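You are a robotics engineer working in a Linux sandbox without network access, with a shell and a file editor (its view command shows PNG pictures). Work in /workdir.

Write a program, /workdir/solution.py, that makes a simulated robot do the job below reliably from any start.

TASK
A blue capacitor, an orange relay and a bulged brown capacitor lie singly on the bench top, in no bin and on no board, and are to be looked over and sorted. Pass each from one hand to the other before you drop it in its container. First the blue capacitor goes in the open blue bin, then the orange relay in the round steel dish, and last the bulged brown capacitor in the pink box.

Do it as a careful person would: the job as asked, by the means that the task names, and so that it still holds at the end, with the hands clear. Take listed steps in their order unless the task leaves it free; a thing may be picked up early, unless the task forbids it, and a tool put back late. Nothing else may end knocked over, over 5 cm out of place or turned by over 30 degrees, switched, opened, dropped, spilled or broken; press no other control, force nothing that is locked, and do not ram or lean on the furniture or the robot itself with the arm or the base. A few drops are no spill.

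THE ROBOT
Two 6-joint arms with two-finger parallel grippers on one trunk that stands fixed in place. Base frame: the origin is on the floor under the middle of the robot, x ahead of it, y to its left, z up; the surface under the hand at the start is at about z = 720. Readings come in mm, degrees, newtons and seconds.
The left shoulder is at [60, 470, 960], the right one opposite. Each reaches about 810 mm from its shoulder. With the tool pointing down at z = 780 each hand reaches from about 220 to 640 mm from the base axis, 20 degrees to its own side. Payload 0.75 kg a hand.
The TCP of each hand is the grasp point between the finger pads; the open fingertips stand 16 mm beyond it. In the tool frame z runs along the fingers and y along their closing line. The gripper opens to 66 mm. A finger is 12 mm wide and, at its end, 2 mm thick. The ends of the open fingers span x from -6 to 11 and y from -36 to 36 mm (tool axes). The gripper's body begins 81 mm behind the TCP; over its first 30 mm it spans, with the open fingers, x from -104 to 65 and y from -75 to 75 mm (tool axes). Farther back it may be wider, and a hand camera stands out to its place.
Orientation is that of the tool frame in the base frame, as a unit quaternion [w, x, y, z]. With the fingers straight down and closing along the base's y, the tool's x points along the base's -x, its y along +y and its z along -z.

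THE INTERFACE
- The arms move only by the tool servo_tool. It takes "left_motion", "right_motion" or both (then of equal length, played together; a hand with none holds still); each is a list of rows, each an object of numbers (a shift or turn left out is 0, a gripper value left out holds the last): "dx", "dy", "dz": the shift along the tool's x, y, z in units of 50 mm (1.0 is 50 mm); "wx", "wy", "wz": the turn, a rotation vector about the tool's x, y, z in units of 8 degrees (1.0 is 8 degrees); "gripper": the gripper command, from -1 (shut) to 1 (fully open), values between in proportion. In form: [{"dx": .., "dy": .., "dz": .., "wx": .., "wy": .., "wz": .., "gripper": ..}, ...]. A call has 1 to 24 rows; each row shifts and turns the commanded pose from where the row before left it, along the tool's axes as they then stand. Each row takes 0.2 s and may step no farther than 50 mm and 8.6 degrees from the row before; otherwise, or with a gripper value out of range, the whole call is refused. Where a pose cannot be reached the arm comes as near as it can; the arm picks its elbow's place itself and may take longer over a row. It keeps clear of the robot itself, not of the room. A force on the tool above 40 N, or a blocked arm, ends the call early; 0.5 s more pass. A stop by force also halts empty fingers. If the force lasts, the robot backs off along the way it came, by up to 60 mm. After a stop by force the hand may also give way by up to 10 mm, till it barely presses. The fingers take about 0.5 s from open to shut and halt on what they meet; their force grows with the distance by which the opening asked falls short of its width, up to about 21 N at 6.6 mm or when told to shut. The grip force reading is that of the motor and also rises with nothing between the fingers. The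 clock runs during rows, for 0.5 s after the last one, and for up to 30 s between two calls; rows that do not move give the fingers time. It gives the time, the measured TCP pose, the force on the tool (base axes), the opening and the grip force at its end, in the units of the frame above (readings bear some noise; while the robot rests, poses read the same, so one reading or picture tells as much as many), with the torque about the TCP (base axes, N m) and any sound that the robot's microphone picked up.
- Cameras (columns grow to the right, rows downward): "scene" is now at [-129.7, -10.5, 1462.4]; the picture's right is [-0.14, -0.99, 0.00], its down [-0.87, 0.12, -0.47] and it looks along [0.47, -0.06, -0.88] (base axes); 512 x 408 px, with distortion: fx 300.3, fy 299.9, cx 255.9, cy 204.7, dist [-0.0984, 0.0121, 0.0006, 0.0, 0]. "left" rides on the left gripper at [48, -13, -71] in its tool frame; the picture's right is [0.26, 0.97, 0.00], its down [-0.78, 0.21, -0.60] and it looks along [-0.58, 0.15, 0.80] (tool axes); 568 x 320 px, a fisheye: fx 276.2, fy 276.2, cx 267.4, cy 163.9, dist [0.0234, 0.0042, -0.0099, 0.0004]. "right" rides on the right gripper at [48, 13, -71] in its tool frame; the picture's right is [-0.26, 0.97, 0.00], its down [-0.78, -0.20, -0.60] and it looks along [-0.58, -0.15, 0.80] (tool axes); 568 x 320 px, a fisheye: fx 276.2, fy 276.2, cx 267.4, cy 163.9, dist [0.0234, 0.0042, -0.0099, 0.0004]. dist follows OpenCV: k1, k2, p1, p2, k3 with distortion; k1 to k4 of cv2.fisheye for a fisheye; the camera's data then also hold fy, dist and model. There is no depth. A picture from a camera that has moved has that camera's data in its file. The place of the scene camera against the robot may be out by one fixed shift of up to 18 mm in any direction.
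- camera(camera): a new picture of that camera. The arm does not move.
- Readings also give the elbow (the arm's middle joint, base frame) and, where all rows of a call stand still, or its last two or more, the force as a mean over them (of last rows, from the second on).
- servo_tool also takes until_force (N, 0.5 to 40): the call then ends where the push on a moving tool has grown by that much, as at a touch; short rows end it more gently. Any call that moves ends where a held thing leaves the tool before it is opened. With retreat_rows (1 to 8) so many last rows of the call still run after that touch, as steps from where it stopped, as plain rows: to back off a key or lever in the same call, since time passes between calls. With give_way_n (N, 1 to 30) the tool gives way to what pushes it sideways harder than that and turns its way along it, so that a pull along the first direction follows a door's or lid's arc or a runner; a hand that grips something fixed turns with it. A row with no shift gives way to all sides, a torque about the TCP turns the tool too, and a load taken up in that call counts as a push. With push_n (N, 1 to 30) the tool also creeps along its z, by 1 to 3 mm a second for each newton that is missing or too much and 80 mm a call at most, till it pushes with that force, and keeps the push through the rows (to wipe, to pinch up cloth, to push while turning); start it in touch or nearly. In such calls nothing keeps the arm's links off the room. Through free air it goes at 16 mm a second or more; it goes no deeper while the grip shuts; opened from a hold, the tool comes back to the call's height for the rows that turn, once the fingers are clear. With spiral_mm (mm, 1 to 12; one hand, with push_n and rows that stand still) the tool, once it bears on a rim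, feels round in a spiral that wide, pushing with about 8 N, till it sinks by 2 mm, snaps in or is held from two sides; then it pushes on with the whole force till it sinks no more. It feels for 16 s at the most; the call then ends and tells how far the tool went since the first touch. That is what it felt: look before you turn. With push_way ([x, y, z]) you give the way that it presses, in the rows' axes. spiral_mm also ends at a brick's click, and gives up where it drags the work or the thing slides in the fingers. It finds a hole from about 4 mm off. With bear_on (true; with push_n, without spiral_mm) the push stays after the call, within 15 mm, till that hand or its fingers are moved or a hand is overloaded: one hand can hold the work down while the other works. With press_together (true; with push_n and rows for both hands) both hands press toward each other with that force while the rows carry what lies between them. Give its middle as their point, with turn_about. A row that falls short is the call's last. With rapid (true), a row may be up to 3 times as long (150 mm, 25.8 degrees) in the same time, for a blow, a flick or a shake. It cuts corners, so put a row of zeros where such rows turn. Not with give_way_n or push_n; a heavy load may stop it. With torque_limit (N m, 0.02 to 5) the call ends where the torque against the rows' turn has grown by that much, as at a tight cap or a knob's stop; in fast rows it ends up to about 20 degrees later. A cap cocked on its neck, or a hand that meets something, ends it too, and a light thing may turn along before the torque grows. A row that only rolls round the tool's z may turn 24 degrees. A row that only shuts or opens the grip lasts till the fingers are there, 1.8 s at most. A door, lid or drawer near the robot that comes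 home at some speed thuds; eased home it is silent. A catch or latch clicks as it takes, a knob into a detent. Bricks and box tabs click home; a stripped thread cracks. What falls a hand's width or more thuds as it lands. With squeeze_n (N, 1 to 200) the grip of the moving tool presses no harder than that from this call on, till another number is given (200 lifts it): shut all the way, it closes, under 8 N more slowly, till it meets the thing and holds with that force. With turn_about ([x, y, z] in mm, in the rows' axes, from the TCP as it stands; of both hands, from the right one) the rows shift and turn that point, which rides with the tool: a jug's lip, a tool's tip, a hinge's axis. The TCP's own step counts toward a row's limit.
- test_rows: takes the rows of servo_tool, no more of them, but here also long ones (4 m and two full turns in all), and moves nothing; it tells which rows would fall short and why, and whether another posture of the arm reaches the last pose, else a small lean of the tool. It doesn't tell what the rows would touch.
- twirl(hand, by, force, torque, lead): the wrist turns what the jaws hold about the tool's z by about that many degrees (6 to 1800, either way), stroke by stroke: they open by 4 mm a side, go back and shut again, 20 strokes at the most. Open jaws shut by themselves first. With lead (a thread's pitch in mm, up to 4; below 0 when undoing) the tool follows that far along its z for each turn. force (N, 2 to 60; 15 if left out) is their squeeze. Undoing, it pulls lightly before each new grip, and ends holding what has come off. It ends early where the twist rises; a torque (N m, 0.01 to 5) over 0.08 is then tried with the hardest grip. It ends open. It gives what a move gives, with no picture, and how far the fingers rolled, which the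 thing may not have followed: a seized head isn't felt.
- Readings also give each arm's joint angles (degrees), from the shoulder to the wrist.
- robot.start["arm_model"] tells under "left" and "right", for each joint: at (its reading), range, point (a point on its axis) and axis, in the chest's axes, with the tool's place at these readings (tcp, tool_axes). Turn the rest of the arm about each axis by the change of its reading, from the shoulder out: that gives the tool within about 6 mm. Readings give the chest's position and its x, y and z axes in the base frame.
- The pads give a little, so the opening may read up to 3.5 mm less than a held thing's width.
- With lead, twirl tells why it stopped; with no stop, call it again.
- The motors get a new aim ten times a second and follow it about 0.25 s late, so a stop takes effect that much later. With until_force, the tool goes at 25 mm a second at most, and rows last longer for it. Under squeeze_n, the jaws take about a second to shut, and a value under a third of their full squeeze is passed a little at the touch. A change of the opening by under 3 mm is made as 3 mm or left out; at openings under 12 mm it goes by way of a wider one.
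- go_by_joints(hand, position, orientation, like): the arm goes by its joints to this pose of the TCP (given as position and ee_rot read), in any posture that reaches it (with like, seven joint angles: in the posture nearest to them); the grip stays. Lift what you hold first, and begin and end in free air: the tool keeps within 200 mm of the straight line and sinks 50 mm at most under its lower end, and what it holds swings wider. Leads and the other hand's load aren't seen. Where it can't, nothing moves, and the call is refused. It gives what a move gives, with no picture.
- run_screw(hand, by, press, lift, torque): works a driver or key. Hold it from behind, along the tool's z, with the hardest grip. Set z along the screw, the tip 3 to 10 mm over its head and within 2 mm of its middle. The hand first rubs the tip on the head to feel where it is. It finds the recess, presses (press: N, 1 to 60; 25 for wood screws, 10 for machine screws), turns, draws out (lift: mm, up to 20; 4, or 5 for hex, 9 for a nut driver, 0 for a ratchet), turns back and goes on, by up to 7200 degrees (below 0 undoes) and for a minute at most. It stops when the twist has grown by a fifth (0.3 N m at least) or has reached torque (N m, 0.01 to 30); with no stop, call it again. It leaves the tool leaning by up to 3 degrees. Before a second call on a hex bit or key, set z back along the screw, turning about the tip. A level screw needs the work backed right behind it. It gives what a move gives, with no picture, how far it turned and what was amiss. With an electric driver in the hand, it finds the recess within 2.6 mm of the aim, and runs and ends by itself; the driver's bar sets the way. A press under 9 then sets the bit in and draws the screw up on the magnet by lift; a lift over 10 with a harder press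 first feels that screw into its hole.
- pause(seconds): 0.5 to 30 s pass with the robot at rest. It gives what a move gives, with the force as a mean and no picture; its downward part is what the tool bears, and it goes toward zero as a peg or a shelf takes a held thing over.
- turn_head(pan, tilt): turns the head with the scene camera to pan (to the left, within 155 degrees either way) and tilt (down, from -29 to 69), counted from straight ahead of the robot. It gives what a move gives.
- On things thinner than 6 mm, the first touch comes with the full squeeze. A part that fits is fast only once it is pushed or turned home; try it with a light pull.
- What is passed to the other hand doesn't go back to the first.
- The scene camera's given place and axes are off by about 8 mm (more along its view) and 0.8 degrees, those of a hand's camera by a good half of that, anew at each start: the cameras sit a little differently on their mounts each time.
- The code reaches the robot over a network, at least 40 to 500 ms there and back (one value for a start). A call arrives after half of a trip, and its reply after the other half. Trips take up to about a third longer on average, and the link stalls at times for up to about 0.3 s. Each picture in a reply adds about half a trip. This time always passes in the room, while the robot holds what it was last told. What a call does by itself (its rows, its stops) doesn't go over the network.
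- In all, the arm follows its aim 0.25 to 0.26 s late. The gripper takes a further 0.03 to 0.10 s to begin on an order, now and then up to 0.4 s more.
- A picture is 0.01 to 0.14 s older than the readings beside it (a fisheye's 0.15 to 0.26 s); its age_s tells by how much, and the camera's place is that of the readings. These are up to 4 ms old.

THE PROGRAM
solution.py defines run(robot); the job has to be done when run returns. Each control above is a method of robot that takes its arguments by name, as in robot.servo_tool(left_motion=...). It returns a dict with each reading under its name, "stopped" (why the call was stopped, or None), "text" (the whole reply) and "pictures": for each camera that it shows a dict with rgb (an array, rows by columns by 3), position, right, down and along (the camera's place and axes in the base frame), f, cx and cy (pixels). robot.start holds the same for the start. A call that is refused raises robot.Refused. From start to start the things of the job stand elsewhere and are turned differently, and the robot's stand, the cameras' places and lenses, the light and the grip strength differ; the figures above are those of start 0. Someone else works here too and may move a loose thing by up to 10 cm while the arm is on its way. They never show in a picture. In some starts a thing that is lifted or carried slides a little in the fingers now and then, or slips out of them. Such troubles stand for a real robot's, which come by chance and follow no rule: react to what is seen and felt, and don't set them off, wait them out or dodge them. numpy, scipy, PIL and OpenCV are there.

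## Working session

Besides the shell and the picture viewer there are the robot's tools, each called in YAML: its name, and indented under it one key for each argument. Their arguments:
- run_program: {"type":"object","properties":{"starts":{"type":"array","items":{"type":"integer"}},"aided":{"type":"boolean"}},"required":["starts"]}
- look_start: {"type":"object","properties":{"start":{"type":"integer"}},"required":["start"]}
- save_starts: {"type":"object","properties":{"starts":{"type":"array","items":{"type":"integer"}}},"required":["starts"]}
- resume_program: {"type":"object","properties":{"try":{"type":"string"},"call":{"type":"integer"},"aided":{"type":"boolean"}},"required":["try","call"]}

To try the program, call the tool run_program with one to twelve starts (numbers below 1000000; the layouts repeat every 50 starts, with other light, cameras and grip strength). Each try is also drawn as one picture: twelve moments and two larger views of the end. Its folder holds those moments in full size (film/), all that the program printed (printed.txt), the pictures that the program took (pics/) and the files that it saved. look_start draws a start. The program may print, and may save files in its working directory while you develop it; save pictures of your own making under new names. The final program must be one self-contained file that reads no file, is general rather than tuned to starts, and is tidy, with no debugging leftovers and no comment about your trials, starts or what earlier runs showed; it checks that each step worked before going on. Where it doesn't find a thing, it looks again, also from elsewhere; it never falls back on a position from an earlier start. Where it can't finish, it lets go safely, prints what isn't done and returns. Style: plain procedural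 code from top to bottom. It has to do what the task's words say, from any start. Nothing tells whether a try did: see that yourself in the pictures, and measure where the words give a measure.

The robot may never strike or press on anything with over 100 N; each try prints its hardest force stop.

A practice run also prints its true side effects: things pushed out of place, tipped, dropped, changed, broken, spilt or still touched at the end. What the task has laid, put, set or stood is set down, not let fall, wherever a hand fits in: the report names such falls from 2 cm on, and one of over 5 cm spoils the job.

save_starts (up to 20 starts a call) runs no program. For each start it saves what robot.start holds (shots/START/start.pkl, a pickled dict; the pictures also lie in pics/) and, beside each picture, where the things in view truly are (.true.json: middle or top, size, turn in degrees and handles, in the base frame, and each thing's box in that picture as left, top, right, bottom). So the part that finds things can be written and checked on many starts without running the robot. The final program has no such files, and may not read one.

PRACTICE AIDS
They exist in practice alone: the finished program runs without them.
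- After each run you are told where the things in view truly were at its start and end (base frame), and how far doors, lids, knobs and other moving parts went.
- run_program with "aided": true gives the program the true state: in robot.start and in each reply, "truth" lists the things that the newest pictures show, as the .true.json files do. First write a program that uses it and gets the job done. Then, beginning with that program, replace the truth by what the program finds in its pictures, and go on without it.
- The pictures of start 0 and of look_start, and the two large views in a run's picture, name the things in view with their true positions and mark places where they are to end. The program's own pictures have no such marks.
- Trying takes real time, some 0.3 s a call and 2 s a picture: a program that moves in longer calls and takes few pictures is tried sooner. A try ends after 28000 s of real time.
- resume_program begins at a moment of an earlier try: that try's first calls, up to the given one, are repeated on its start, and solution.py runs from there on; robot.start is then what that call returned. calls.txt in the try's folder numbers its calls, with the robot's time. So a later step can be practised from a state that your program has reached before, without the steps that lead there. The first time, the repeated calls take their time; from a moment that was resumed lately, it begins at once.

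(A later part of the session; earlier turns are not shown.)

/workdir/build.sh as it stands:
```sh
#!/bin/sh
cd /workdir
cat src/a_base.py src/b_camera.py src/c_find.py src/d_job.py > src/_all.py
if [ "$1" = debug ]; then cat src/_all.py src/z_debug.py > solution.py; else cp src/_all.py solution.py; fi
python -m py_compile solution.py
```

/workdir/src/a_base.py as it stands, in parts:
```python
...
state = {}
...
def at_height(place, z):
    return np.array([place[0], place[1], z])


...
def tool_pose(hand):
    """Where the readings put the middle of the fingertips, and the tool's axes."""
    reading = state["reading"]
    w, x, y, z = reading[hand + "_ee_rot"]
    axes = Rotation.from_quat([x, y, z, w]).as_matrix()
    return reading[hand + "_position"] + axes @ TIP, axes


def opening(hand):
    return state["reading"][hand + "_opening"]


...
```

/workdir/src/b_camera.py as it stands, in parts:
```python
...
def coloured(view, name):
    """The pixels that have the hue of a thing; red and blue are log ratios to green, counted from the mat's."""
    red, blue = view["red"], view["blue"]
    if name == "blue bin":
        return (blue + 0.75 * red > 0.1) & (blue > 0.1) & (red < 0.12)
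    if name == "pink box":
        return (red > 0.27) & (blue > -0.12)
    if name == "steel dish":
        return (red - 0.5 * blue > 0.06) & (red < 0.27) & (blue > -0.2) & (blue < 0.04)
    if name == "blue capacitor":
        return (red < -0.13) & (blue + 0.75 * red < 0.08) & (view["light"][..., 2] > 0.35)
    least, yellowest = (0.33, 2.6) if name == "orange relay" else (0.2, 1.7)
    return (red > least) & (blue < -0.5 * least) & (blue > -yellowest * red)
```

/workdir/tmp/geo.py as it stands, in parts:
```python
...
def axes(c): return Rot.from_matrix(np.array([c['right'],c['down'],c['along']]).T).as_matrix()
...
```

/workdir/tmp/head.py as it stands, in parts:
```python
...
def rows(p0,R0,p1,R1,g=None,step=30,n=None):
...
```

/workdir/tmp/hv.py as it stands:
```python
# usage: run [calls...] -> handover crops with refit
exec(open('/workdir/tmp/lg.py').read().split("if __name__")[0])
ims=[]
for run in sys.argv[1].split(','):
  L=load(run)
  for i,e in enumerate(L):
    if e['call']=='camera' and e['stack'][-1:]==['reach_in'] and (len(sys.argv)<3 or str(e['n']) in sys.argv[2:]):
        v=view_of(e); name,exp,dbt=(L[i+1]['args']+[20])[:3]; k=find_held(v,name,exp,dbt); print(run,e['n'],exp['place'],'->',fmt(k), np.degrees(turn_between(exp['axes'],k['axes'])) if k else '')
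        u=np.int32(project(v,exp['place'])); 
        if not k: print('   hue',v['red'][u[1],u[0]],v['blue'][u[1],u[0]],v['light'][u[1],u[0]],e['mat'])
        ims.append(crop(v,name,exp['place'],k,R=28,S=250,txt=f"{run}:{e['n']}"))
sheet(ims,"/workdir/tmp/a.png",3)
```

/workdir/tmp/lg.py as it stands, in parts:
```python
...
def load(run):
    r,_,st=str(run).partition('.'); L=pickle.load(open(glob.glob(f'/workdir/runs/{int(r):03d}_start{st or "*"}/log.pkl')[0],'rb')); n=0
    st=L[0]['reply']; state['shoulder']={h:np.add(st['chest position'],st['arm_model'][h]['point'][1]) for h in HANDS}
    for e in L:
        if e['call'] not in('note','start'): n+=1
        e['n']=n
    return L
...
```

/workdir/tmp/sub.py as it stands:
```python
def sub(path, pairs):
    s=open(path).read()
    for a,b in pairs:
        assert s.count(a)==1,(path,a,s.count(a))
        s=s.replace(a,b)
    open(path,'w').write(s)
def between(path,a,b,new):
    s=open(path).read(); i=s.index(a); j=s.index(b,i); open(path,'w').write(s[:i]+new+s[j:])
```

run_program:
  starts: [1,4,7,8,9,10]

```text
start 1: the program ran to its end; ended at 205 s after 134 calls; force stops 0; side effects: none; picture: runs/016_start1/film.png
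truly, at the start (base frame, mm): blue capacitor middle [276.0, -110.0, 729.0], turned -90.0 degrees; blue parts bin middle [311.0, 250.0, 745.0], turned 108.0 degrees; orange relay middle [320.0, -56.0, 727.0], turned -60.0 degrees; steel dish middle [440.0, -15.0, 745.0], turned -97.0 degrees; bulged brown capacitor middle [256.0, 0.0, 729.0], turned -90.0 degrees; pink antistatic box middle [376.0, -170.0, 745.0], turned 105.0 degrees; parts scale tare button middle [504.0, 185.0, 739.0], slid to -0.0 (shut 0.0, open 2.0); flux remover spray button middle [620.0, 85.0, 862.0], slid to -0.0 (shut 0.0, open 3.0); board brush middle [510.0, 80.0, 736.0], turned 0.0 degrees; flux remover can middle [620.0, 85.0, 785.0], turned -90.0 degrees; parts scale middle [590.0, 240.0, 729.0], turned -90.0 degrees; job card middle [540.0, -80.0, 720.0], turned -93.0 degrees; label printer switch middle [700.0, 13.0, 789.0], turned to 0.0 degrees (shut 0.0, open 60.0); print button middle [700.0, -43.0, 784.0], slid to -0.0 (shut 0.0, open 3.0)
truly, at the end (base frame, mm): blue capacitor middle [306.0, 259.0, 733.0], turned 138.0 degrees; blue parts bin middle [311.0, 250.0, 745.0], turned 108.0 degrees; orange relay middle [436.0, -16.0, 731.0], turned -40.0 degrees; steel dish middle [438.0, -13.0, 745.0], turned -96.0 degrees; bulged brown capacitor middle [373.0, -171.0, 733.0], turned 46.0 degrees; pink antistatic box middle [376.0, -170.0, 745.0], turned 105.0 degrees; sponge middle [530.0, -260.0, 736.0]; blue wiping cloth middle [432.0, -642.0, 801.0], its own corners [[310.0, -516.0, 801.0], [305.0, -755.0, 802.0], [547.0, -762.0, 801.0], [551.0, -523.0, 801.0]], 100% lying open; parts scale tare button middle [504.0, 185.0, 739.0], slid to -0.0 (shut 0.0, open 2.0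); blue capacitor middle [537.0, 535.0, 742.0], turned -90.0 degrees; red control board middle [525.0, 560.0, 727.0], turned -90.0 degrees; parts scale middle [590.0, 240.0, 729.0], turned -90.0 degrees; top cabinet drawer middle [424.0, -640.0, 670.0], slid to 0.0 (shut 0.0, open 420.0); board brush middle [510.0, 80.0, 736.0], turned 0.0 degrees; red bottle cap middle [720.0, -470.0, 943.0], turned -90.0 degrees; flux remover spray button middle [620.0, 85.0, 862.0], slid to -0.0 (shut 0.0, open 3.0)
truly, parts that move: parts scale tare button slides from 0 (shut) to 2 (open) mm: -0 at the start, -0 to -0 on the way, -0 at the end; flux remover spray button slides from 0 (shut) to 3 (open) mm: -0 at the start, -0 to -0 on the way, -0 at the end; label printer switch turns from 0 (shut) to 60 (open) degrees: 0 at the start, 0 to 0 on the way, 0 at the end; print button slides from 0 (shut) to 3 (open) mm: -0 at the start, -0 to -0 on the way, -0 at the end; board tester switch turns from 0 (shut) to 60 (open) degrees: 0 at the start, 0 to 0 on the way, 0 at the end; top cabinet drawer slides from 0 (shut) to 420 (open) mm: 0 at the start, 0 to 0 on the way, 0 at the end; green start button slides from 0 (shut) to 3 (open) mm: -0 at the start, -0 to -0 on the way, -0 at the end
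The blue capacitor is in the blue bin.
The orange relay is in the steel dish.
The brown capacitor is in the pink box.
calls 134 t 205.3

start 4: the program ran to its end; ended at 230 s after 139 calls; force stops 0; side effects: none; picture: runs/016_start4/film.png
truly, at the start (base frame, mm): blue capacitor middle [326.0, -60.0, 729.0], turned -90.0 degrees; blue parts bin middle [324.0, 177.0, 745.0], turned -170.0 degrees; orange relay middle [370.0, -6.0, 727.0], turned -60.0 degrees; steel dish middle [470.0, -30.0, 745.0], turned 28.0 degrees; bulged brown capacitor middle [306.0, 50.0, 729.0], turned -90.0 degrees; pink antistatic box middle [297.0, -168.0, 745.0], turned 91.0 degrees; sponge middle [580.0, -210.0, 736.0]; job card middle [590.0, -30.0, 720.0], turned -93.0 degrees; blue ink pad middle [690.0, -85.0, 726.0], turned -90.0 degrees; tub lid middle [750.0, -210.0, 776.0], turned -90.0 degrees; board brush middle [560.0, 130.0, 736.0], turned 0.0 degrees; flux remover spray button middle [670.0, 135.0, 862.0], slid to -0.0 (shut 0.0, open 3.0); parts scale tare button middle [554.0, 235.0, 739.0], slid to -0.0 (shut 0.0, open 2.0)
truly, at the end (base frame, mm): blue capacitor middle [327.0, 177.0, 733.0], turned 132.0 degrees; blue parts bin middle [324.0, 177.0, 745.0], turned -170.0 degrees; orange relay middle [469.0, -28.0, 731.0], turned -131.0 degrees; steel dish middle [467.0, -30.0, 745.0], turned 27.0 degrees; bulged brown capacitor middle [296.0, -166.0, 733.0], turned -34.0 degrees; pink antistatic box middle [297.0, -168.0, 745.0], turned 91.0 degrees; blue wiping cloth middle [482.0, -592.0, 801.0], its own corners [[359.0, -466.0, 801.0], [355.0, -705.0, 802.0], [596.0, -712.0, 801.0], [601.0, -473.0, 801.0]], 100%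 lying open; sponge middle [580.0, -210.0, 736.0]; top cabinet drawer middle [474.0, -590.0, 670.0], slid to 0.0 (shut 0.0, open 420.0); parts scale middle [640.0, 290.0, 729.0], turned -90.0 degrees; board brush middle [560.0, 130.0, 736.0], turned 0.0 degrees; red control board middle [575.0, 610.0, 727.0], turned -90.0 degrees
truly, parts that move: flux remover spray button slides from 0 (shut) to 3 (open) mm: -0 at the start, -0 to -0 on the way, -0 at the end; parts scale tare button slides from 0 (shut) to 2 (open) mm: -0 at the start, -0 to -0 on the way, -0 at the end; top cabinet drawer slides from 0 (shut) to 420 (open) mm: 0 at the start, 0 to 0 on the way, 0 at the end; label printer switch turns from 0 (shut) to 60 (open) degrees: 0 at the start, 0 to 0 on the way, 0 at the end; print button slides from 0 (shut) to 3 (open) mm: -0 at the start, -0 to -0 on the way, -0 at the end; green start button slides from 0 (shut) to 3 (open) mm: -0 at the start, -0 to -0 on the way, -0 at the end
The blue capacitor is in the blue bin.
The orange relay is in the steel dish.
The brown capacitor is in the pink box.
calls 139 t 229.8

start 7: the program ran to its end; ended at 221 s after 143 calls; force stops 0; side effects: none; picture: runs/016_start7/film.png
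truly, at the start (base frame, mm): blue capacitor middle [326.0, -60.0, 729.0], turned -90.0 degrees; blue parts bin middle [330.0, 222.0, 745.0], turned 53.0 degrees; orange relay middle [370.0, -6.0, 727.0], turned -60.0 degrees; steel dish middle [498.0, -38.0, 745.0], turned -84.0 degrees; bulged brown capacitor middle [306.0, 50.0, 729.0], turned -90.0 degrees; pink antistatic box middle [411.0, -187.0, 745.0], turned -19.0 degrees; parts scale tare button middle [554.0, 235.0, 739.0], slid to -0.0 (shut 0.0, open 2.0); board brush middle [560.0, 130.0, 736.0], turned 0.0 degrees; flux remover spray button middle [670.0, 135.0, 862.0], slid to -0.0 (shut 0.0, open 3.0); flux remover can middle [670.0, 135.0, 785.0], turned -90.0 degrees; parts scale middle [640.0, 290.0, 729.0], turned -90.0 degrees; job card middle [590.0, -30.0, 720.0], turned -93.0 degrees
truly, at the end (base frame, mm): blue capacitor middle [336.0, 223.0, 733.0], turned 133.0 degrees; blue parts bin middle [330.0, 222.0, 745.0], turned 53.0 degrees; orange relay middle [499.0, -39.0, 731.0], turned -49.0 degrees; steel dish middle [492.0, -44.0, 745.0], turned -84.0 degrees; bulged brown capacitor middle [406.0, -192.0, 733.0], turned 33.0 degrees; pink antistatic box middle [411.0, -187.0, 745.0], turned -19.0 degrees; blue wiping cloth middle [482.0, -592.0, 801.0], its own corners [[360.0, -466.0, 801.0], [355.0, -705.0, 802.0], [597.0, -712.0, 801.0], [601.0, -473.0, 801.0]], 100% lying open; sponge middle [580.0, -210.0, 736.0]; top cabinet drawer middle [474.0, -590.0, 670.0], slid to 0.0 (shut 0.0, open 420.0); parts scale middle [640.0, 290.0, 729.0], turned -90.0 degrees; board brush middle [560.0, 130.0, 736.0], turned 0.0 degrees; red control board middle [575.0, 610.0, 727.0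], turned -90.0 degrees; flux remover spray button middle [670.0, 135.0, 862.0], slid to -0.0 (shut 0.0, open 3.0); green start button middle [697.0, 440.0, 752.0], slid to -0.0 (shut 0.0, open 3.0)
truly, parts that move: parts scale tare button slides from 0 (shut) to 2 (open) mm: -0 at the start, -0 to -0 on the way, -0 at the end; flux remover spray button slides from 0 (shut) to 3 (open) mm: -0 at the start, -0 to -0 on the way, -0 at the end; green start button slides from 0 (shut) to 3 (open) mm: -0 at the start, -0 to -0 on the way, -0 at the end; top cabinet drawer slides from 0 (shut) to 420 (open) mm: 0 at the start, 0 to 0 on the way, 0 at the end; label printer switch turns from 0 (shut) to 60 (open) degrees: 0 at the start, 0 to 0 on the way, 0 at the end; print button slides from 0 (shut) to 3 (open) mm: -0 at the start, -0 to -0 on the way, -0 at the end
The blue capacitor is in the blue bin.
The orange relay is in the steel dish.
The brown capacitor is in the pink box.
calls 143 t 220.6

start 8: the program ran to its end; ended at 232 s after 134 calls; force stops 0; side effects: none; picture: runs/016_start8/film.png
truly, at the start (base frame, mm): blue capacitor middle [276.0, -60.0, 729.0], turned -90.0 degrees; blue parts bin middle [319.0, 295.0, 745.0], turned 72.0 degrees; orange relay middle [320.0, -6.0, 727.0], turned -60.0 degrees; steel dish middle [415.0, 8.0, 745.0], turned 18.0 degrees; bulged brown capacitor middle [256.0, 50.0, 729.0], turned -90.0 degrees; pink antistatic box middle [318.0, -226.0, 745.0], turned -16.0 degrees; flux remover spray button middle [620.0, 135.0, 862.0], slid to -0.0 (shut 0.0, open 3.0); parts scale tare button middle [504.0, 235.0, 739.0], slid to -0.0 (shut 0.0, open 2.0); board brush middle [510.0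, 130.0, 736.0], turned 0.0 degrees; flux remover can middle [620.0, 135.0, 785.0], turned -90.0 degrees; parts scale middle [590.0, 290.0, 729.0], turned -90.0 degrees; sponge middle [530.0, -210.0, 736.0]; job card middle [540.0, -30.0, 720.0], turned -93.0 degrees; label printer switch middle [700.0, 63.0, 789.0], turned to 0.0 degrees (shut 0.0, open 60.0)
truly, at the end (base frame, mm): blue capacitor middle [314.0, 302.0, 733.0], turned 145.0 degrees; blue parts bin middle [319.0, 295.0, 745.0], turned 72.0 degrees; orange relay middle [417.0, 7.0, 731.0], turned 119.0 degrees; steel dish middle [415.0, 8.0, 745.0], turned 18.0 degrees; bulged brown capacitor middle [308.0, -223.0, 733.0], turned 51.0 degrees; pink antistatic box middle [313.0, -224.0, 745.0], turned -16.0 degrees; blue wiping cloth middle [432.0, -592.0, 801.0], its own corners [[309.0, -466.0, 801.0], [305.0, -705.0, 802.0], [546.0, -712.0, 801.0], [551.0, -473.0, 801.0]], 100% lying open; sponge middle [530.0, -210.0, 736.0]; parts scale middle [590.0, 290.0, 729.0], turned -90.0 degrees; top cabinet drawer middle [424.0, -590.0, 670.0], slid to 0.0 (shut 0.0, open 420.0); board brush middle [510.0, 130.0, 736.0], turned 0.0 degrees; red control board middle [525.0, 610.0, 727.0], turned -90.0 degrees; red bottle cap middle [720.0, -420.0, 943.0], turned -90.0 degrees; cleaner bottle middle [720.0, -420.0, 874.0], turned -90.0 degrees; flux remover can middle [620.0, 135.0, 785.0], turned -90.0 degrees
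truly, parts that move: flux remover spray button slides from 0 (shut) to 3 (open) mm: -0 at the start, -0 to -0 on the way, -0 at the end; parts scale tare button slides from 0 (shut) to 2 (open) mm: -0 at the start, -0 to -0 on the way, -0 at the end; label printer switch turns from 0 (shut) to 60 (open) degrees: 0 at the start, 0 to 0 on the way, 0 at the end; green start button slides from 0 (shut) to 3 (open) mm: -0 at the start, -0 to -0 on the way, -0 at the end; top cabinet drawer slides from 0 (shut) to 420 (open) mm: 0 at the start, 0 to 0 on the way, 0 at the end; print button slides from 0 (shut) to 3 (open) mm: -0 at the start, -0 to -0 on the way, -0 at the end
The blue capacitor is in the blue bin.
The orange relay is in the steel dish.
The brown capacitor is in the pink box.
calls 134 t 231.8

start 9: the program ran to its end; ended at 226 s after 157 calls; force stops 0; side effects: none; picture: runs/016_start9/film.png
truly, at the start (base frame, mm): blue capacitor middle [276.0, -110.0, 729.0], turned -90.0 degrees; blue parts bin middle [312.0, 158.0, 745.0], turned 120.0 degrees; orange relay middle [320.0, -56.0, 727.0], turned -60.0 degrees; steel dish middle [410.0, -53.0, 745.0], turned 88.0 degrees; bulged brown capacitor middle [256.0, 0.0, 729.0], turned -90.0 degrees; pink antistatic box middle [360.0, -265.0, 745.0], turned 91.0 degrees; board brush middle [510.0, 80.0, 736.0], turned 0.0 degrees; flux remover spray button middle [620.0, 85.0, 862.0], slid to -0.0 (shut 0.0, open 3.0); parts scale tare button middle [504.0, 185.0, 739.0], slid to -0.0 (shut 0.0, open 2.0); sponge middle [530.0, -260.0, 736.0]; flux remover can middle [620.0, 85.0, 785.0], turned -90.0 degrees; job card middle [540.0, -80.0, 720.0], turned -93.0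 degrees; parts scale middle [590.0, 240.0, 729.0], turned -90.0 degrees; blue ink pad middle [640.0, -135.0, 726.0], turned -90.0 degrees; tub lid middle [700.0, -260.0, 776.0], turned -90.0 degrees; label printer switch middle [700.0, 13.0, 789.0], turned to 0.0 degrees (shut 0.0, open 60.0)
truly, at the end (base frame, mm): blue capacitor middle [317.0, 174.0, 733.0], turned 134.0 degrees; blue parts bin middle [313.0, 158.0, 745.0], turned 120.0 degrees; orange relay middle [410.0, -48.0, 731.0], turned -122.0 degrees; steel dish middle [408.0, -50.0, 745.0], turned 90.0 degrees; bulged brown capacitor middle [353.0, -267.0, 733.0], turned 38.0 degrees; pink antistatic box middle [360.0, -265.0, 745.0], turned 91.0 degrees; sponge middle [530.0, -260.0, 736.0]; blue wiping cloth middle [432.0, -642.0, 801.0], its own corners [[309.0, -516.0, 801.0], [305.0, -755.0, 802.0], [546.0, -762.0, 801.0], [551.0, -523.0, 801.0]], 100% lying open; blue capacitor middle [537.0, 535.0, 742.0], turned -90.0 degrees; red control board middle [525.0, 560.0, 727.0], turned -90.0 degrees; parts scale middle [590.0, 240.0, 729.0], turned -90.0 degrees; top cabinet drawer middle [424.0, -640.0, 670.0], slid to 0.0 (shut 0.0, open 420.0); board brush middle [510.0, 80.0, 736.0], turned 0.0 degrees; red bottle cap middle [720.0, -470.0, 943.0], turned -90.0 degrees; flux remover spray button middle [620.0, 85.0, 862.0], slid to -0.0 (shut 0.0, open 3.0); cleaner bottle middle [720.0, -470.0, 874.0], turned -90.0 degrees
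truly, parts that move: flux remover spray button slides from 0 (shut) to 3 (open) mm: -0 at the start, -0 to -0 on the way, -0 at the end; parts scale tare button slides from 0 (shut) to 2 (open) mm: -0 at the start, -0 to -0 on the way, -0 at the end; label printer switch turns from 0 (shut) to 60 (open) degrees: 0 at the start, 0 to 0 on the way, 0 at the end; top cabinet drawer slides from 0 (shut) to 420 (open) mm: 0 at the start, 0 to 0 on the way, 0 at the end; green start button slides from 0 (shut) to 3 (open) mm: -0 at the start, -0 to -0 on the way, -0 at the end; board tester switch turns from 0 (shut) to 60 (open) degrees: 0 at the start, 0 to 0 on the way, 0 at the end; print button slides from 0 (shut) to 3 (open) mm: -0 at the start, -0 to -0 on the way, -0 at the end
The blue capacitor is in the blue bin.
The orange relay is in the steel dish.
The brown capacitor is in the pink box.
calls 157 t 225.4

start 10: the program ran to its end; ended at 279 s after 165 calls; force stops 0; side effects: none; picture: runs/016_start10/film.png
truly, at the start (base frame, mm): blue capacitor middle [276.0, -110.0, 729.0], turned -90.0 degrees; blue parts bin middle [346.0, 170.0, 745.0], turned -102.0 degrees; orange relay middle [320.0, -56.0, 727.0], turned -60.0 degrees; steel dish middle [410.0, -56.0, 745.0], turned 91.0 degrees; bulged brown capacitor middle [256.0, 0.0, 729.0], turned -90.0 degrees; pink antistatic box middle [390.0, -217.0, 745.0], turned -134.0 degrees; sponge middle [530.0, -260.0, 736.0]; job card middle [540.0, -80.0, 720.0], turned -93.0 degrees; flux remover spray button middle [620.0, 85.0, 862.0], slid to -0.0 (shut 0.0, open 3.0); board brush middle [510.0, 80.0, 736.0], turned 0.0 degrees; parts scale tare button middle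 [504.0, 185.0, 739.0], slid to -0.0 (shut 0.0, open 2.0); blue ink pad middle [640.0, -135.0, 726.0], turned -90.0 degrees; tub lid middle [700.0, -260.0, 776.0], turned -90.0 degrees
truly, at the end (base frame, mm): blue capacitor middle [353.0, 167.0, 733.0], turned 135.0 degrees; blue parts bin middle [346.0, 170.0, 745.0], turned -102.0 degrees; orange relay middle [403.0, -61.0, 731.0], turned -126.0 degrees; steel dish middle [408.0, -57.0, 745.0], turned 91.0 degrees; bulged brown capacitor middle [387.0, -219.0, 733.0], turned 38.0 degrees; pink antistatic box middle [390.0, -217.0, 745.0], turned -134.0 degrees; sponge middle [530.0, -260.0, 736.0]; blue wiping cloth middle [432.0, -642.0, 801.0], its own corners [[309.0, -516.0, 801.0], [305.0, -755.0, 802.0], [546.0, -762.0, 801.0], [551.0, -523.0, 801.0]], 100% lying open; red control board middle [525.0, 560.0, 727.0], turned -90.0 degrees; parts scale middle [590.0, 240.0, 729.0], turned -90.0 degrees; top cabinet drawer middle [424.0, -640.0, 670.0], slid to 0.0 (shut 0.0, open 420.0); board brush middle [510.0, 80.0, 736.0], turned 0.0 degrees; red bottle cap middle [720.0, -470.0, 943.0], turned -90.0 degrees; cleaner bottle middle [720.0, -470.0, 874.0], turned -90.0 degrees; flux remover spray button middle [620.0, 85.0, 862.0], slid to -0.0 (shut 0.0, open 3.0); job card middle [540.0, -80.0, 720.0], turned -93.0 degrees
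truly, parts that move: flux remover spray button slides from 0 (shut) to 3 (open) mm: -0 at the start, -0 to -0 on the way, -0 at the end; parts scale tare button slides from 0 (shut) to 2 (open) mm: -0 at the start, -0 to -0 on the way, -0 at the end; board tester switch turns from 0 (shut) to 60 (open) degrees: 0 at the start, 0 to 0 on the way, 0 at the end; top cabinet drawer slides from 0 (shut) to 420 (open) mm: 0 at the start, 0 to 0 on the way, 0 at the end; label printer switch turns from 0 (shut) to 60 (open) degrees: 0 at the start, 0 to 0 on the way, 0 at the end; green start button slides from 0 (shut) to 3 (open) mm: -0 at the start, -0 to -0 on the way, -0 at the end; print button slides from 0 (shut) to 3 (open) mm: -0 at the start, -0 to -0 on the way, -0 at the end
The blue capacitor is in the blue bin.
F descend ['left', 'orange'] ['pick'] 68
The orange relay is in the steel dish.
F find_held ['brown '] ['reach_in'] 137
The brown capacitor is in the pink box.
calls 165 t 278.4
```

```bash
cd /workdir; cat > tmp/rel.py <<'EOF'
exec(open('/workdir/tmp/lg.py').read().split("if __name__")[0])
for run in sys.argv[1].split(','):
  L=load(run); on=False
  for i,e in enumerate(L):
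    if e['call']=='servo_tool' and 'put_in' in e['stack'] and 'search' not in e['stack']:
        nm=next(x for x in L[i:] if x['call']=='note' and x['name']=='put_in')['args']
        if not nm[1].startswith(sys.argv[2]): continue
        h=nm[0]; state['reading']=e['reply']; tip,axes=tool_pose(h); c=e['containers'][nm[2]]['place']; rows=e['args'][h+'_motion']
        print(run,e['n'],'grip' if 'gripper' in rows[0] else len(rows),tip-at_height(c,0),'lean%.0f'%np.degrees(np.arccos(-axes[2,2])),'o%.0f'%opening(h),np.array(e['reply'][h+'_wrist_force']).round().astype(int),[x for x in e['stack'] if x!='move'][-1],c[:2],e['held'] and e['held']['place'])
EOF
python tmp/rel.py 16.7,16.9,16.4 or; python tmp/rel.py 16.8 br
```

```text
16.7 86 4 [ -4.1  -3.2 792. ] lean13 o28 [-4 -2  4] put_in [498. -32.] [ -0.7   0.  -12.5]
16.7 88 2 [ -5.2  -4.3 783.5] lean12 o28 [-15 -15   1] settle [496. -34.] [ -0.7   0.  -12.5]
16.7 89 2 [ -5.1  -5.4 783.8] lean11 o28 [22 23 -6] settle [496. -34.] [ -0.7   0.  -12.5]
16.7 90 2 [ -4.3  -4.4 786.5] lean12 o28 [14 15 -5] settle [496. -34.] [ -0.7   0.  -12.5]
16.7 91 9 [  7.1   7.8 739. ] lean13 o28 [-20 -20   4] lower [496. -34.] [ -0.7   0.  -12.5]
16.7 92 3 [  3.    3.1 735.2] lean11 o28 [3 4 3] lower [496. -34.] [ -0.7   0.  -12.5]
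16.7 93 2 [  3.9   3.1 729.8] lean12 o28 [1 2 2] lower [496. -34.] [ -0.7   0.  -12.5]
16.7 94 grip [  4.2   3.  730. ] lean12 o33 [-10 -11   3] release [496. -34.] [ -0.7   0.  -12.5]
16.7 95 7 [-10.  -12.4 817.2] lean11 o36 [19 19 -5] release [496. -34.] [ -0.7   0.  -12.5]
16.7 96 grip [-11.4 -13.7 817.1] lean11 o66 [ 7  6 -6] release [496. -34.] [ -0.7   0.  -12.5]
16.9 101 5 [ -1.8  -1.  780.4] lean1 o23 [12 16 -1] put_in [402. -48.] [ -1.4  -0.  -11.8]
16.9 103 2 [  2.4   2.3 794. ] lean0 o23 [12 15 -6] settle [406. -54.] [ -1.4  -0.  -11.8]
16.9 104 2 [  1.1   1.2 788.9] lean0 o23 [ 7 11  2] settle [406. -54.] [ -1.4  -0.  -11.8]
16.9 105 7 [  0.5   0.4 736.3] lean1 o23 [4 5 4] lower [406. -54.] [ -1.4  -0.  -11.8]
16.9 106 2 [ -1.9  -3.5 731.9] lean1 o23 [-15 -19   4] lower [406. -54.] [ -1.4  -0.  -11.8]
16.9 107 2 [ -0.1   0.1 731.2] lean0 o23 [-13 -16   7] lower [406. -54.] [ -1.4  -0.  -11.8]
16.9 108 grip [  0.6   1.  731.3] lean0 o31 [ -9 -12   4] release [406. -54.] [ -1.4  -0.  -11.8]
16.9 109 7 [ -0.9  -0.8 818.1] lean0 o31 [ 1  0 -8] release [406. -54.] [ -1.4  -0.  -11.8]
16.9 110 grip [ -0.3   0.  821.4] lean0 o66 [-4 -4 -8] release [406. -54.] [ -1.4  -0.  -11.8]
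16.4 86 4 [ -3.   -0.9 792.3] lean7 o23 [0 0 4] put_in [468. -28.] [  0.4  -0.  -12.9]
16.4 88 2 [ -1.1  -2.1 788.3] lean6 o23 [-20 -22   2] settle [468. -30.] [  0.4  -0.  -12.9]
16.4 89 7 [  3.7   1.7 732.2] lean6 o23 [-18 -19   5] lower [468. -30.] [  0.4  -0.  -12.9]
16.4 90 3 [  3.7   1.9 728.7] lean6 o23 [21 22 -4] lower [468. -30.] [  0.4  -0.  -12.9]
16.4 91 2 [  2.1   1.3 728.7] lean6 o23 [22 21 -7] lower [468. -30.] [  0.4  -0.  -12.9]
16.4 92 grip [  1.5   2.1 728.8] lean6 o31 [14 14 -7] release [468. -30.] [  0.4  -0.  -12.9]
16.4 93 7 [ -5.7  -4.9 822.2] lean5 o31 [ 9 11 -6] release [468. -30.] [  0.4  -0.  -12.9]
16.4 94 grip [ -5.4  -4.5 824.6] lean6 o66 [22 24 -3] release [468. -30.] [  0.4  -0.  -12.9]
16.8 124 5 [  0.1   0.4 787.9] lean0 o27 [3 2 6] put_in [ 304. -210.] [ -1.3   0.  -10.2]
16.8 126 2 [  0.2  -0.8 786.3] lean0 o27 [ 9 10 -6] settle [ 308. -222.] [ -1.3   0.  -10.2]
16.8 127 8 [ -0.3  -0.6 732.5] lean0 o27 [-2 -1  7] lower [ 308. -222.] [ -1.3   0.  -10.2]
16.8 128 grip [  0.3  -1.1 732.4] lean0 o35 [-1 -2  5] release [ 308. -222.] [ -1.3   0.  -10.2]
16.8 129 7 [ -0.3  -1.  825.2] lean0 o35 [  0   1 -10] release [ 308. -222.] [ -1.3   0.  -10.2]
16.8 130 grip [ -0.2  -0.8 825.9] lean0 o66 [  0   0 -11] release [ 308. -222.] [ -1.3   0.  -10.2]
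```

```bash
cd /workdir; python tmp/lg.py 16.10 60 74 "orange relay" | cut -c1-140; python tmp/lg.py 16.10 131 146 x | cut -c1-140; python tmp/hv.py 16.10 133 135 137 140 142 144 | cut -c1-150
```

```text
60 l 4 [338.1 -40.4 822.3] o65.7 [ 2 -5 -7] ['hover', 'search'] 
61 l 12 [306.4 -37.7 847.1] o65.7 [ 11 -22  -4] ['hover', 'search'] 
62 look left ['search']
      find_part ['orange relay'] [316.3 -64.6 727.5] y31 [24 29 15] s0.77 m1.4 L1.41
      search ['orange relay'] True
      choose_grasp ['left', 'orange relay'] y301 t-30 w24+18 room16
63 l 6 [291.1 -23.8 785.9] o65.7 [  6 -15  -6] ['pick', 'hover'] 
64 look left ['hover']
      find_part ['orange relay'] [318.5 -64.6 727.5] y27 [24 29 15] s0.74 m0.8 L1.47
      choose_grasp ['left', 'orange relay'] y297 t-30 w24+18 room11
      hover ['left', 'orange relay'] y297 t-30 w24+18 room11
65 l grip [291.  -23.5 786.3] o41.4 [  2 -10  -8] ['sort_part', 'pick'] 
66 l 4 [305.4 -36.4 767.7] o41.4 [-7 12  5] ['descend', 'settle'] 
67 l 2 [304.3 -35.8 764.2] o41.4 [-5  8  3] ['descend', 'settle'] 
68 look left ['descend']
      find_part ['orange relay'] [364.2  22.  728.8] y33 [24 29 15] s0.98 m1.3 L1.00
      descend ['left', 'orange relay'] False
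69 l 6 [286.6  -2.4 823.4] o41.4 [  5 -14  -8] ['sort_part', 'pick'] 
70 l grip [286.5  -2.  823.4] o65.7 [  4 -10  -8] ['sort_part', 'pick'] 
      choose_grasp ['left', 'orange relay'] y213 t30 w29+18 room2
71 l 15 [334.2   1.1 826.1] o65.7 [-6 24  2] ['pick', 'hover'] 
72 l 3 [343.5   9.  798.9] o65.7 [ 2 -6  5] ['pick', 'hover'] 
73 look left ['hover']
      find_part ['orange relay'] [363.5  18.2 724.1] y31 [24 29 15] s1.00 m0.6 L1.37
      choose_grasp ['left', 'orange relay'] y211 t24 w29+18 room1
      hover ['left', 'orange relay'] y211 t24 w29+18 room1
74 l grip [343.7   9.7 797.8] o46.7 [ 1 -6  3] ['sort_part', 'pick'] 
131 r 22 [ 335.4 -147.3  941.2] o66.1 [ 3 -1  5] ['sort_part', 'hand_over'] 
132 l 15 [336.2   1.3 896.8] o16.3 [10 -6 -9] ['sort_part', 'hand_over'] 
133 l 3 [335.2  -2.  873. ] o16.3 [-9  8  5] ['hand_over', 'settle'] 
134 r 4 [336.8 -92.8 874.6] o66.1 [-7 -6  7] ['reach_in', 'settle'] 
135 look right ['reach_in']
      find_held ['brown capacitor'] [347.9 -16.7 880.8] y-171 [28 18 18] s0.52 m0.9 L0.00
136 r 2 [348.2 -62.3 881.3] o66.1 [-9 -7  6] ['reach_in', 'settle'] 
137 look right ['reach_in']
      find_held ['brown capacitor'] None
      reach_in ['right', 'brown capacitor'] None
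138 r 4 [ 345.3 -140.4  898.6] o66.1 [ 10   7 -10] ['sort_part', 'hand_over'] 
139 r 3 [337.4 -93.6 873.8] o66.1 [-8 -6  8] ['reach_in', 'settle'] 
140 look right ['reach_in']
      find_held ['brown capacitor'] [351.   -3.7 882.6] y10 [28 18 18] s0.84 m0.9 L0.00
141 r 3 [351.9 -49.8 882.6] o66.1 [-8 -9  6] ['reach_in', 'settle'] 
142 look right ['reach_in']
      find_held ['brown capacitor'] [348.8  -2.5 884. ] y160 [28 18 18] s0.76 m0.7 L0.00
143 r 2 [348.3 -23.4 883.6] o66.1 [-9 -9  6] ['reach_in', 'settle'] 
144 look right ['reach_in']
      find_held ['brown capacitor'] [346.5  -3.7 884.2] y16 [28 18 18] s0.60 m0.7 L0.00
145 r 4 [346.2   7.7 882.5] o66.1 [ -8 -10   6] ['reach_in', 'settle'] 
      reach_in ['right', 'brown capacitor'] [346.5  -3.7 884.2] y16 [28 18 18] s0.60 m0.7 L0.00
146 r grip [347.5   8.  882.1] o27.7 [-4 -7  5] ['sort_part', 'hand_over'] 
16.10 135 [335.9  -1.3 873.2] -> [347.9 -16.7 880.8] y-171 [28 18 18] s0.52 m0.9 L0.00 [  12.4    0.9 -173.4]
16.10 137 [347.9 -16.7 880.8] -> None 
   hue 0.43040285 -0.32271662 [0.8 0.5 0.4] {'left': array([-0.2,  0.1], dtype=float32), 'right': array([-0.2,  0.1], dtype=float32)}
16.10 140 [336.3  -2.2 873.5] -> [351.   -3.7 882.6] y10 [28 18 18] s0.84 m0.9 L0.00 [ -0.4 -10.9  -1.6]
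16.10 142 [351.   -3.7 882.6] -> [348.8  -2.5 884. ] y160 [28 18 18] s0.76 m0.7 L0.00 [ -32.1   -1.5 -175.2]
16.10 144 [348.8  -2.5 884. ] -> [346.5  -3.7 884.2] y16 [28 18 18] s0.60 m0.7 L0.00 [  0.1 -15.5   2.3]
```

View /workdir/tmp/a.png

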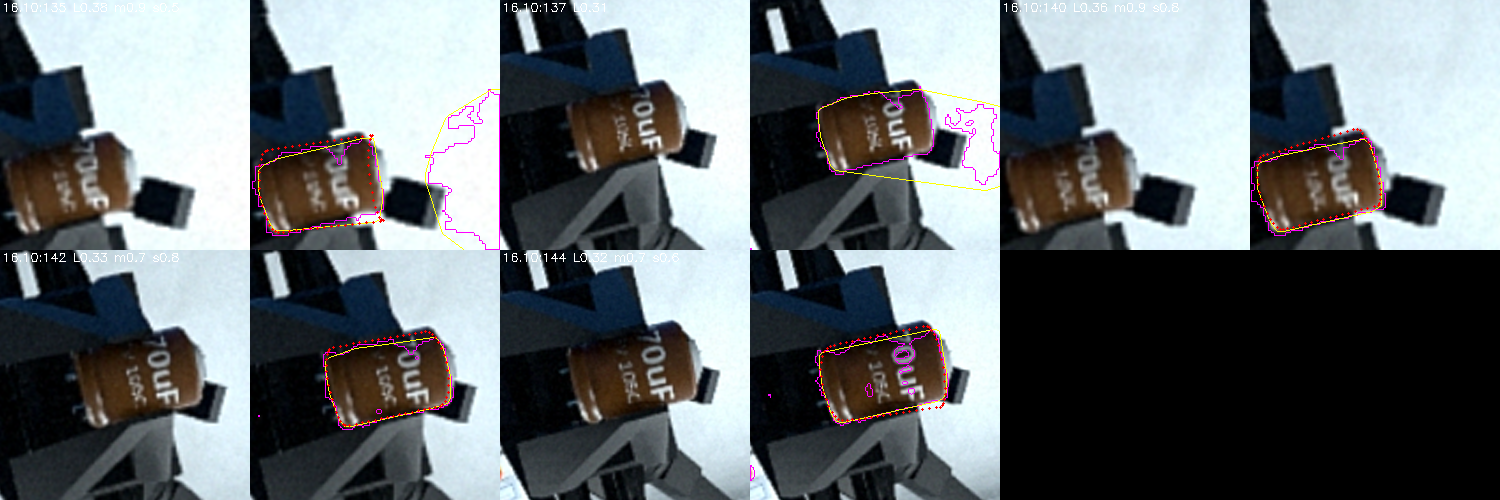

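```bash
cd /workdir; cat > tmp/e.py <<'EOF'
exec(open('/workdir/tmp/sub.py').read())
sub('src/b_camera.py',[('''(blue > -yellowest * red)
''','''(blue > -yellowest * red) & (view["light"][..., 2] < 1)
''')])
EOF
python tmp/e.py; ./build.sh debug; python tmp/hv.py 16.10 135 137 | cut -c1-150
```

```text
16.10 135 [335.9  -1.3 873.2] -> [351.3   0.2 883.3] y13 [28 18 18] s0.87 m1.1 L0.00 [ -0.7 -14.1  -2.4]
16.10 137 [347.9 -16.7 880.8] -> [349.7   3.6 885.1] y152 [28 18 18] s0.74 m0.7 L0.00 [ -44.5   -1.6 -173.4]
```

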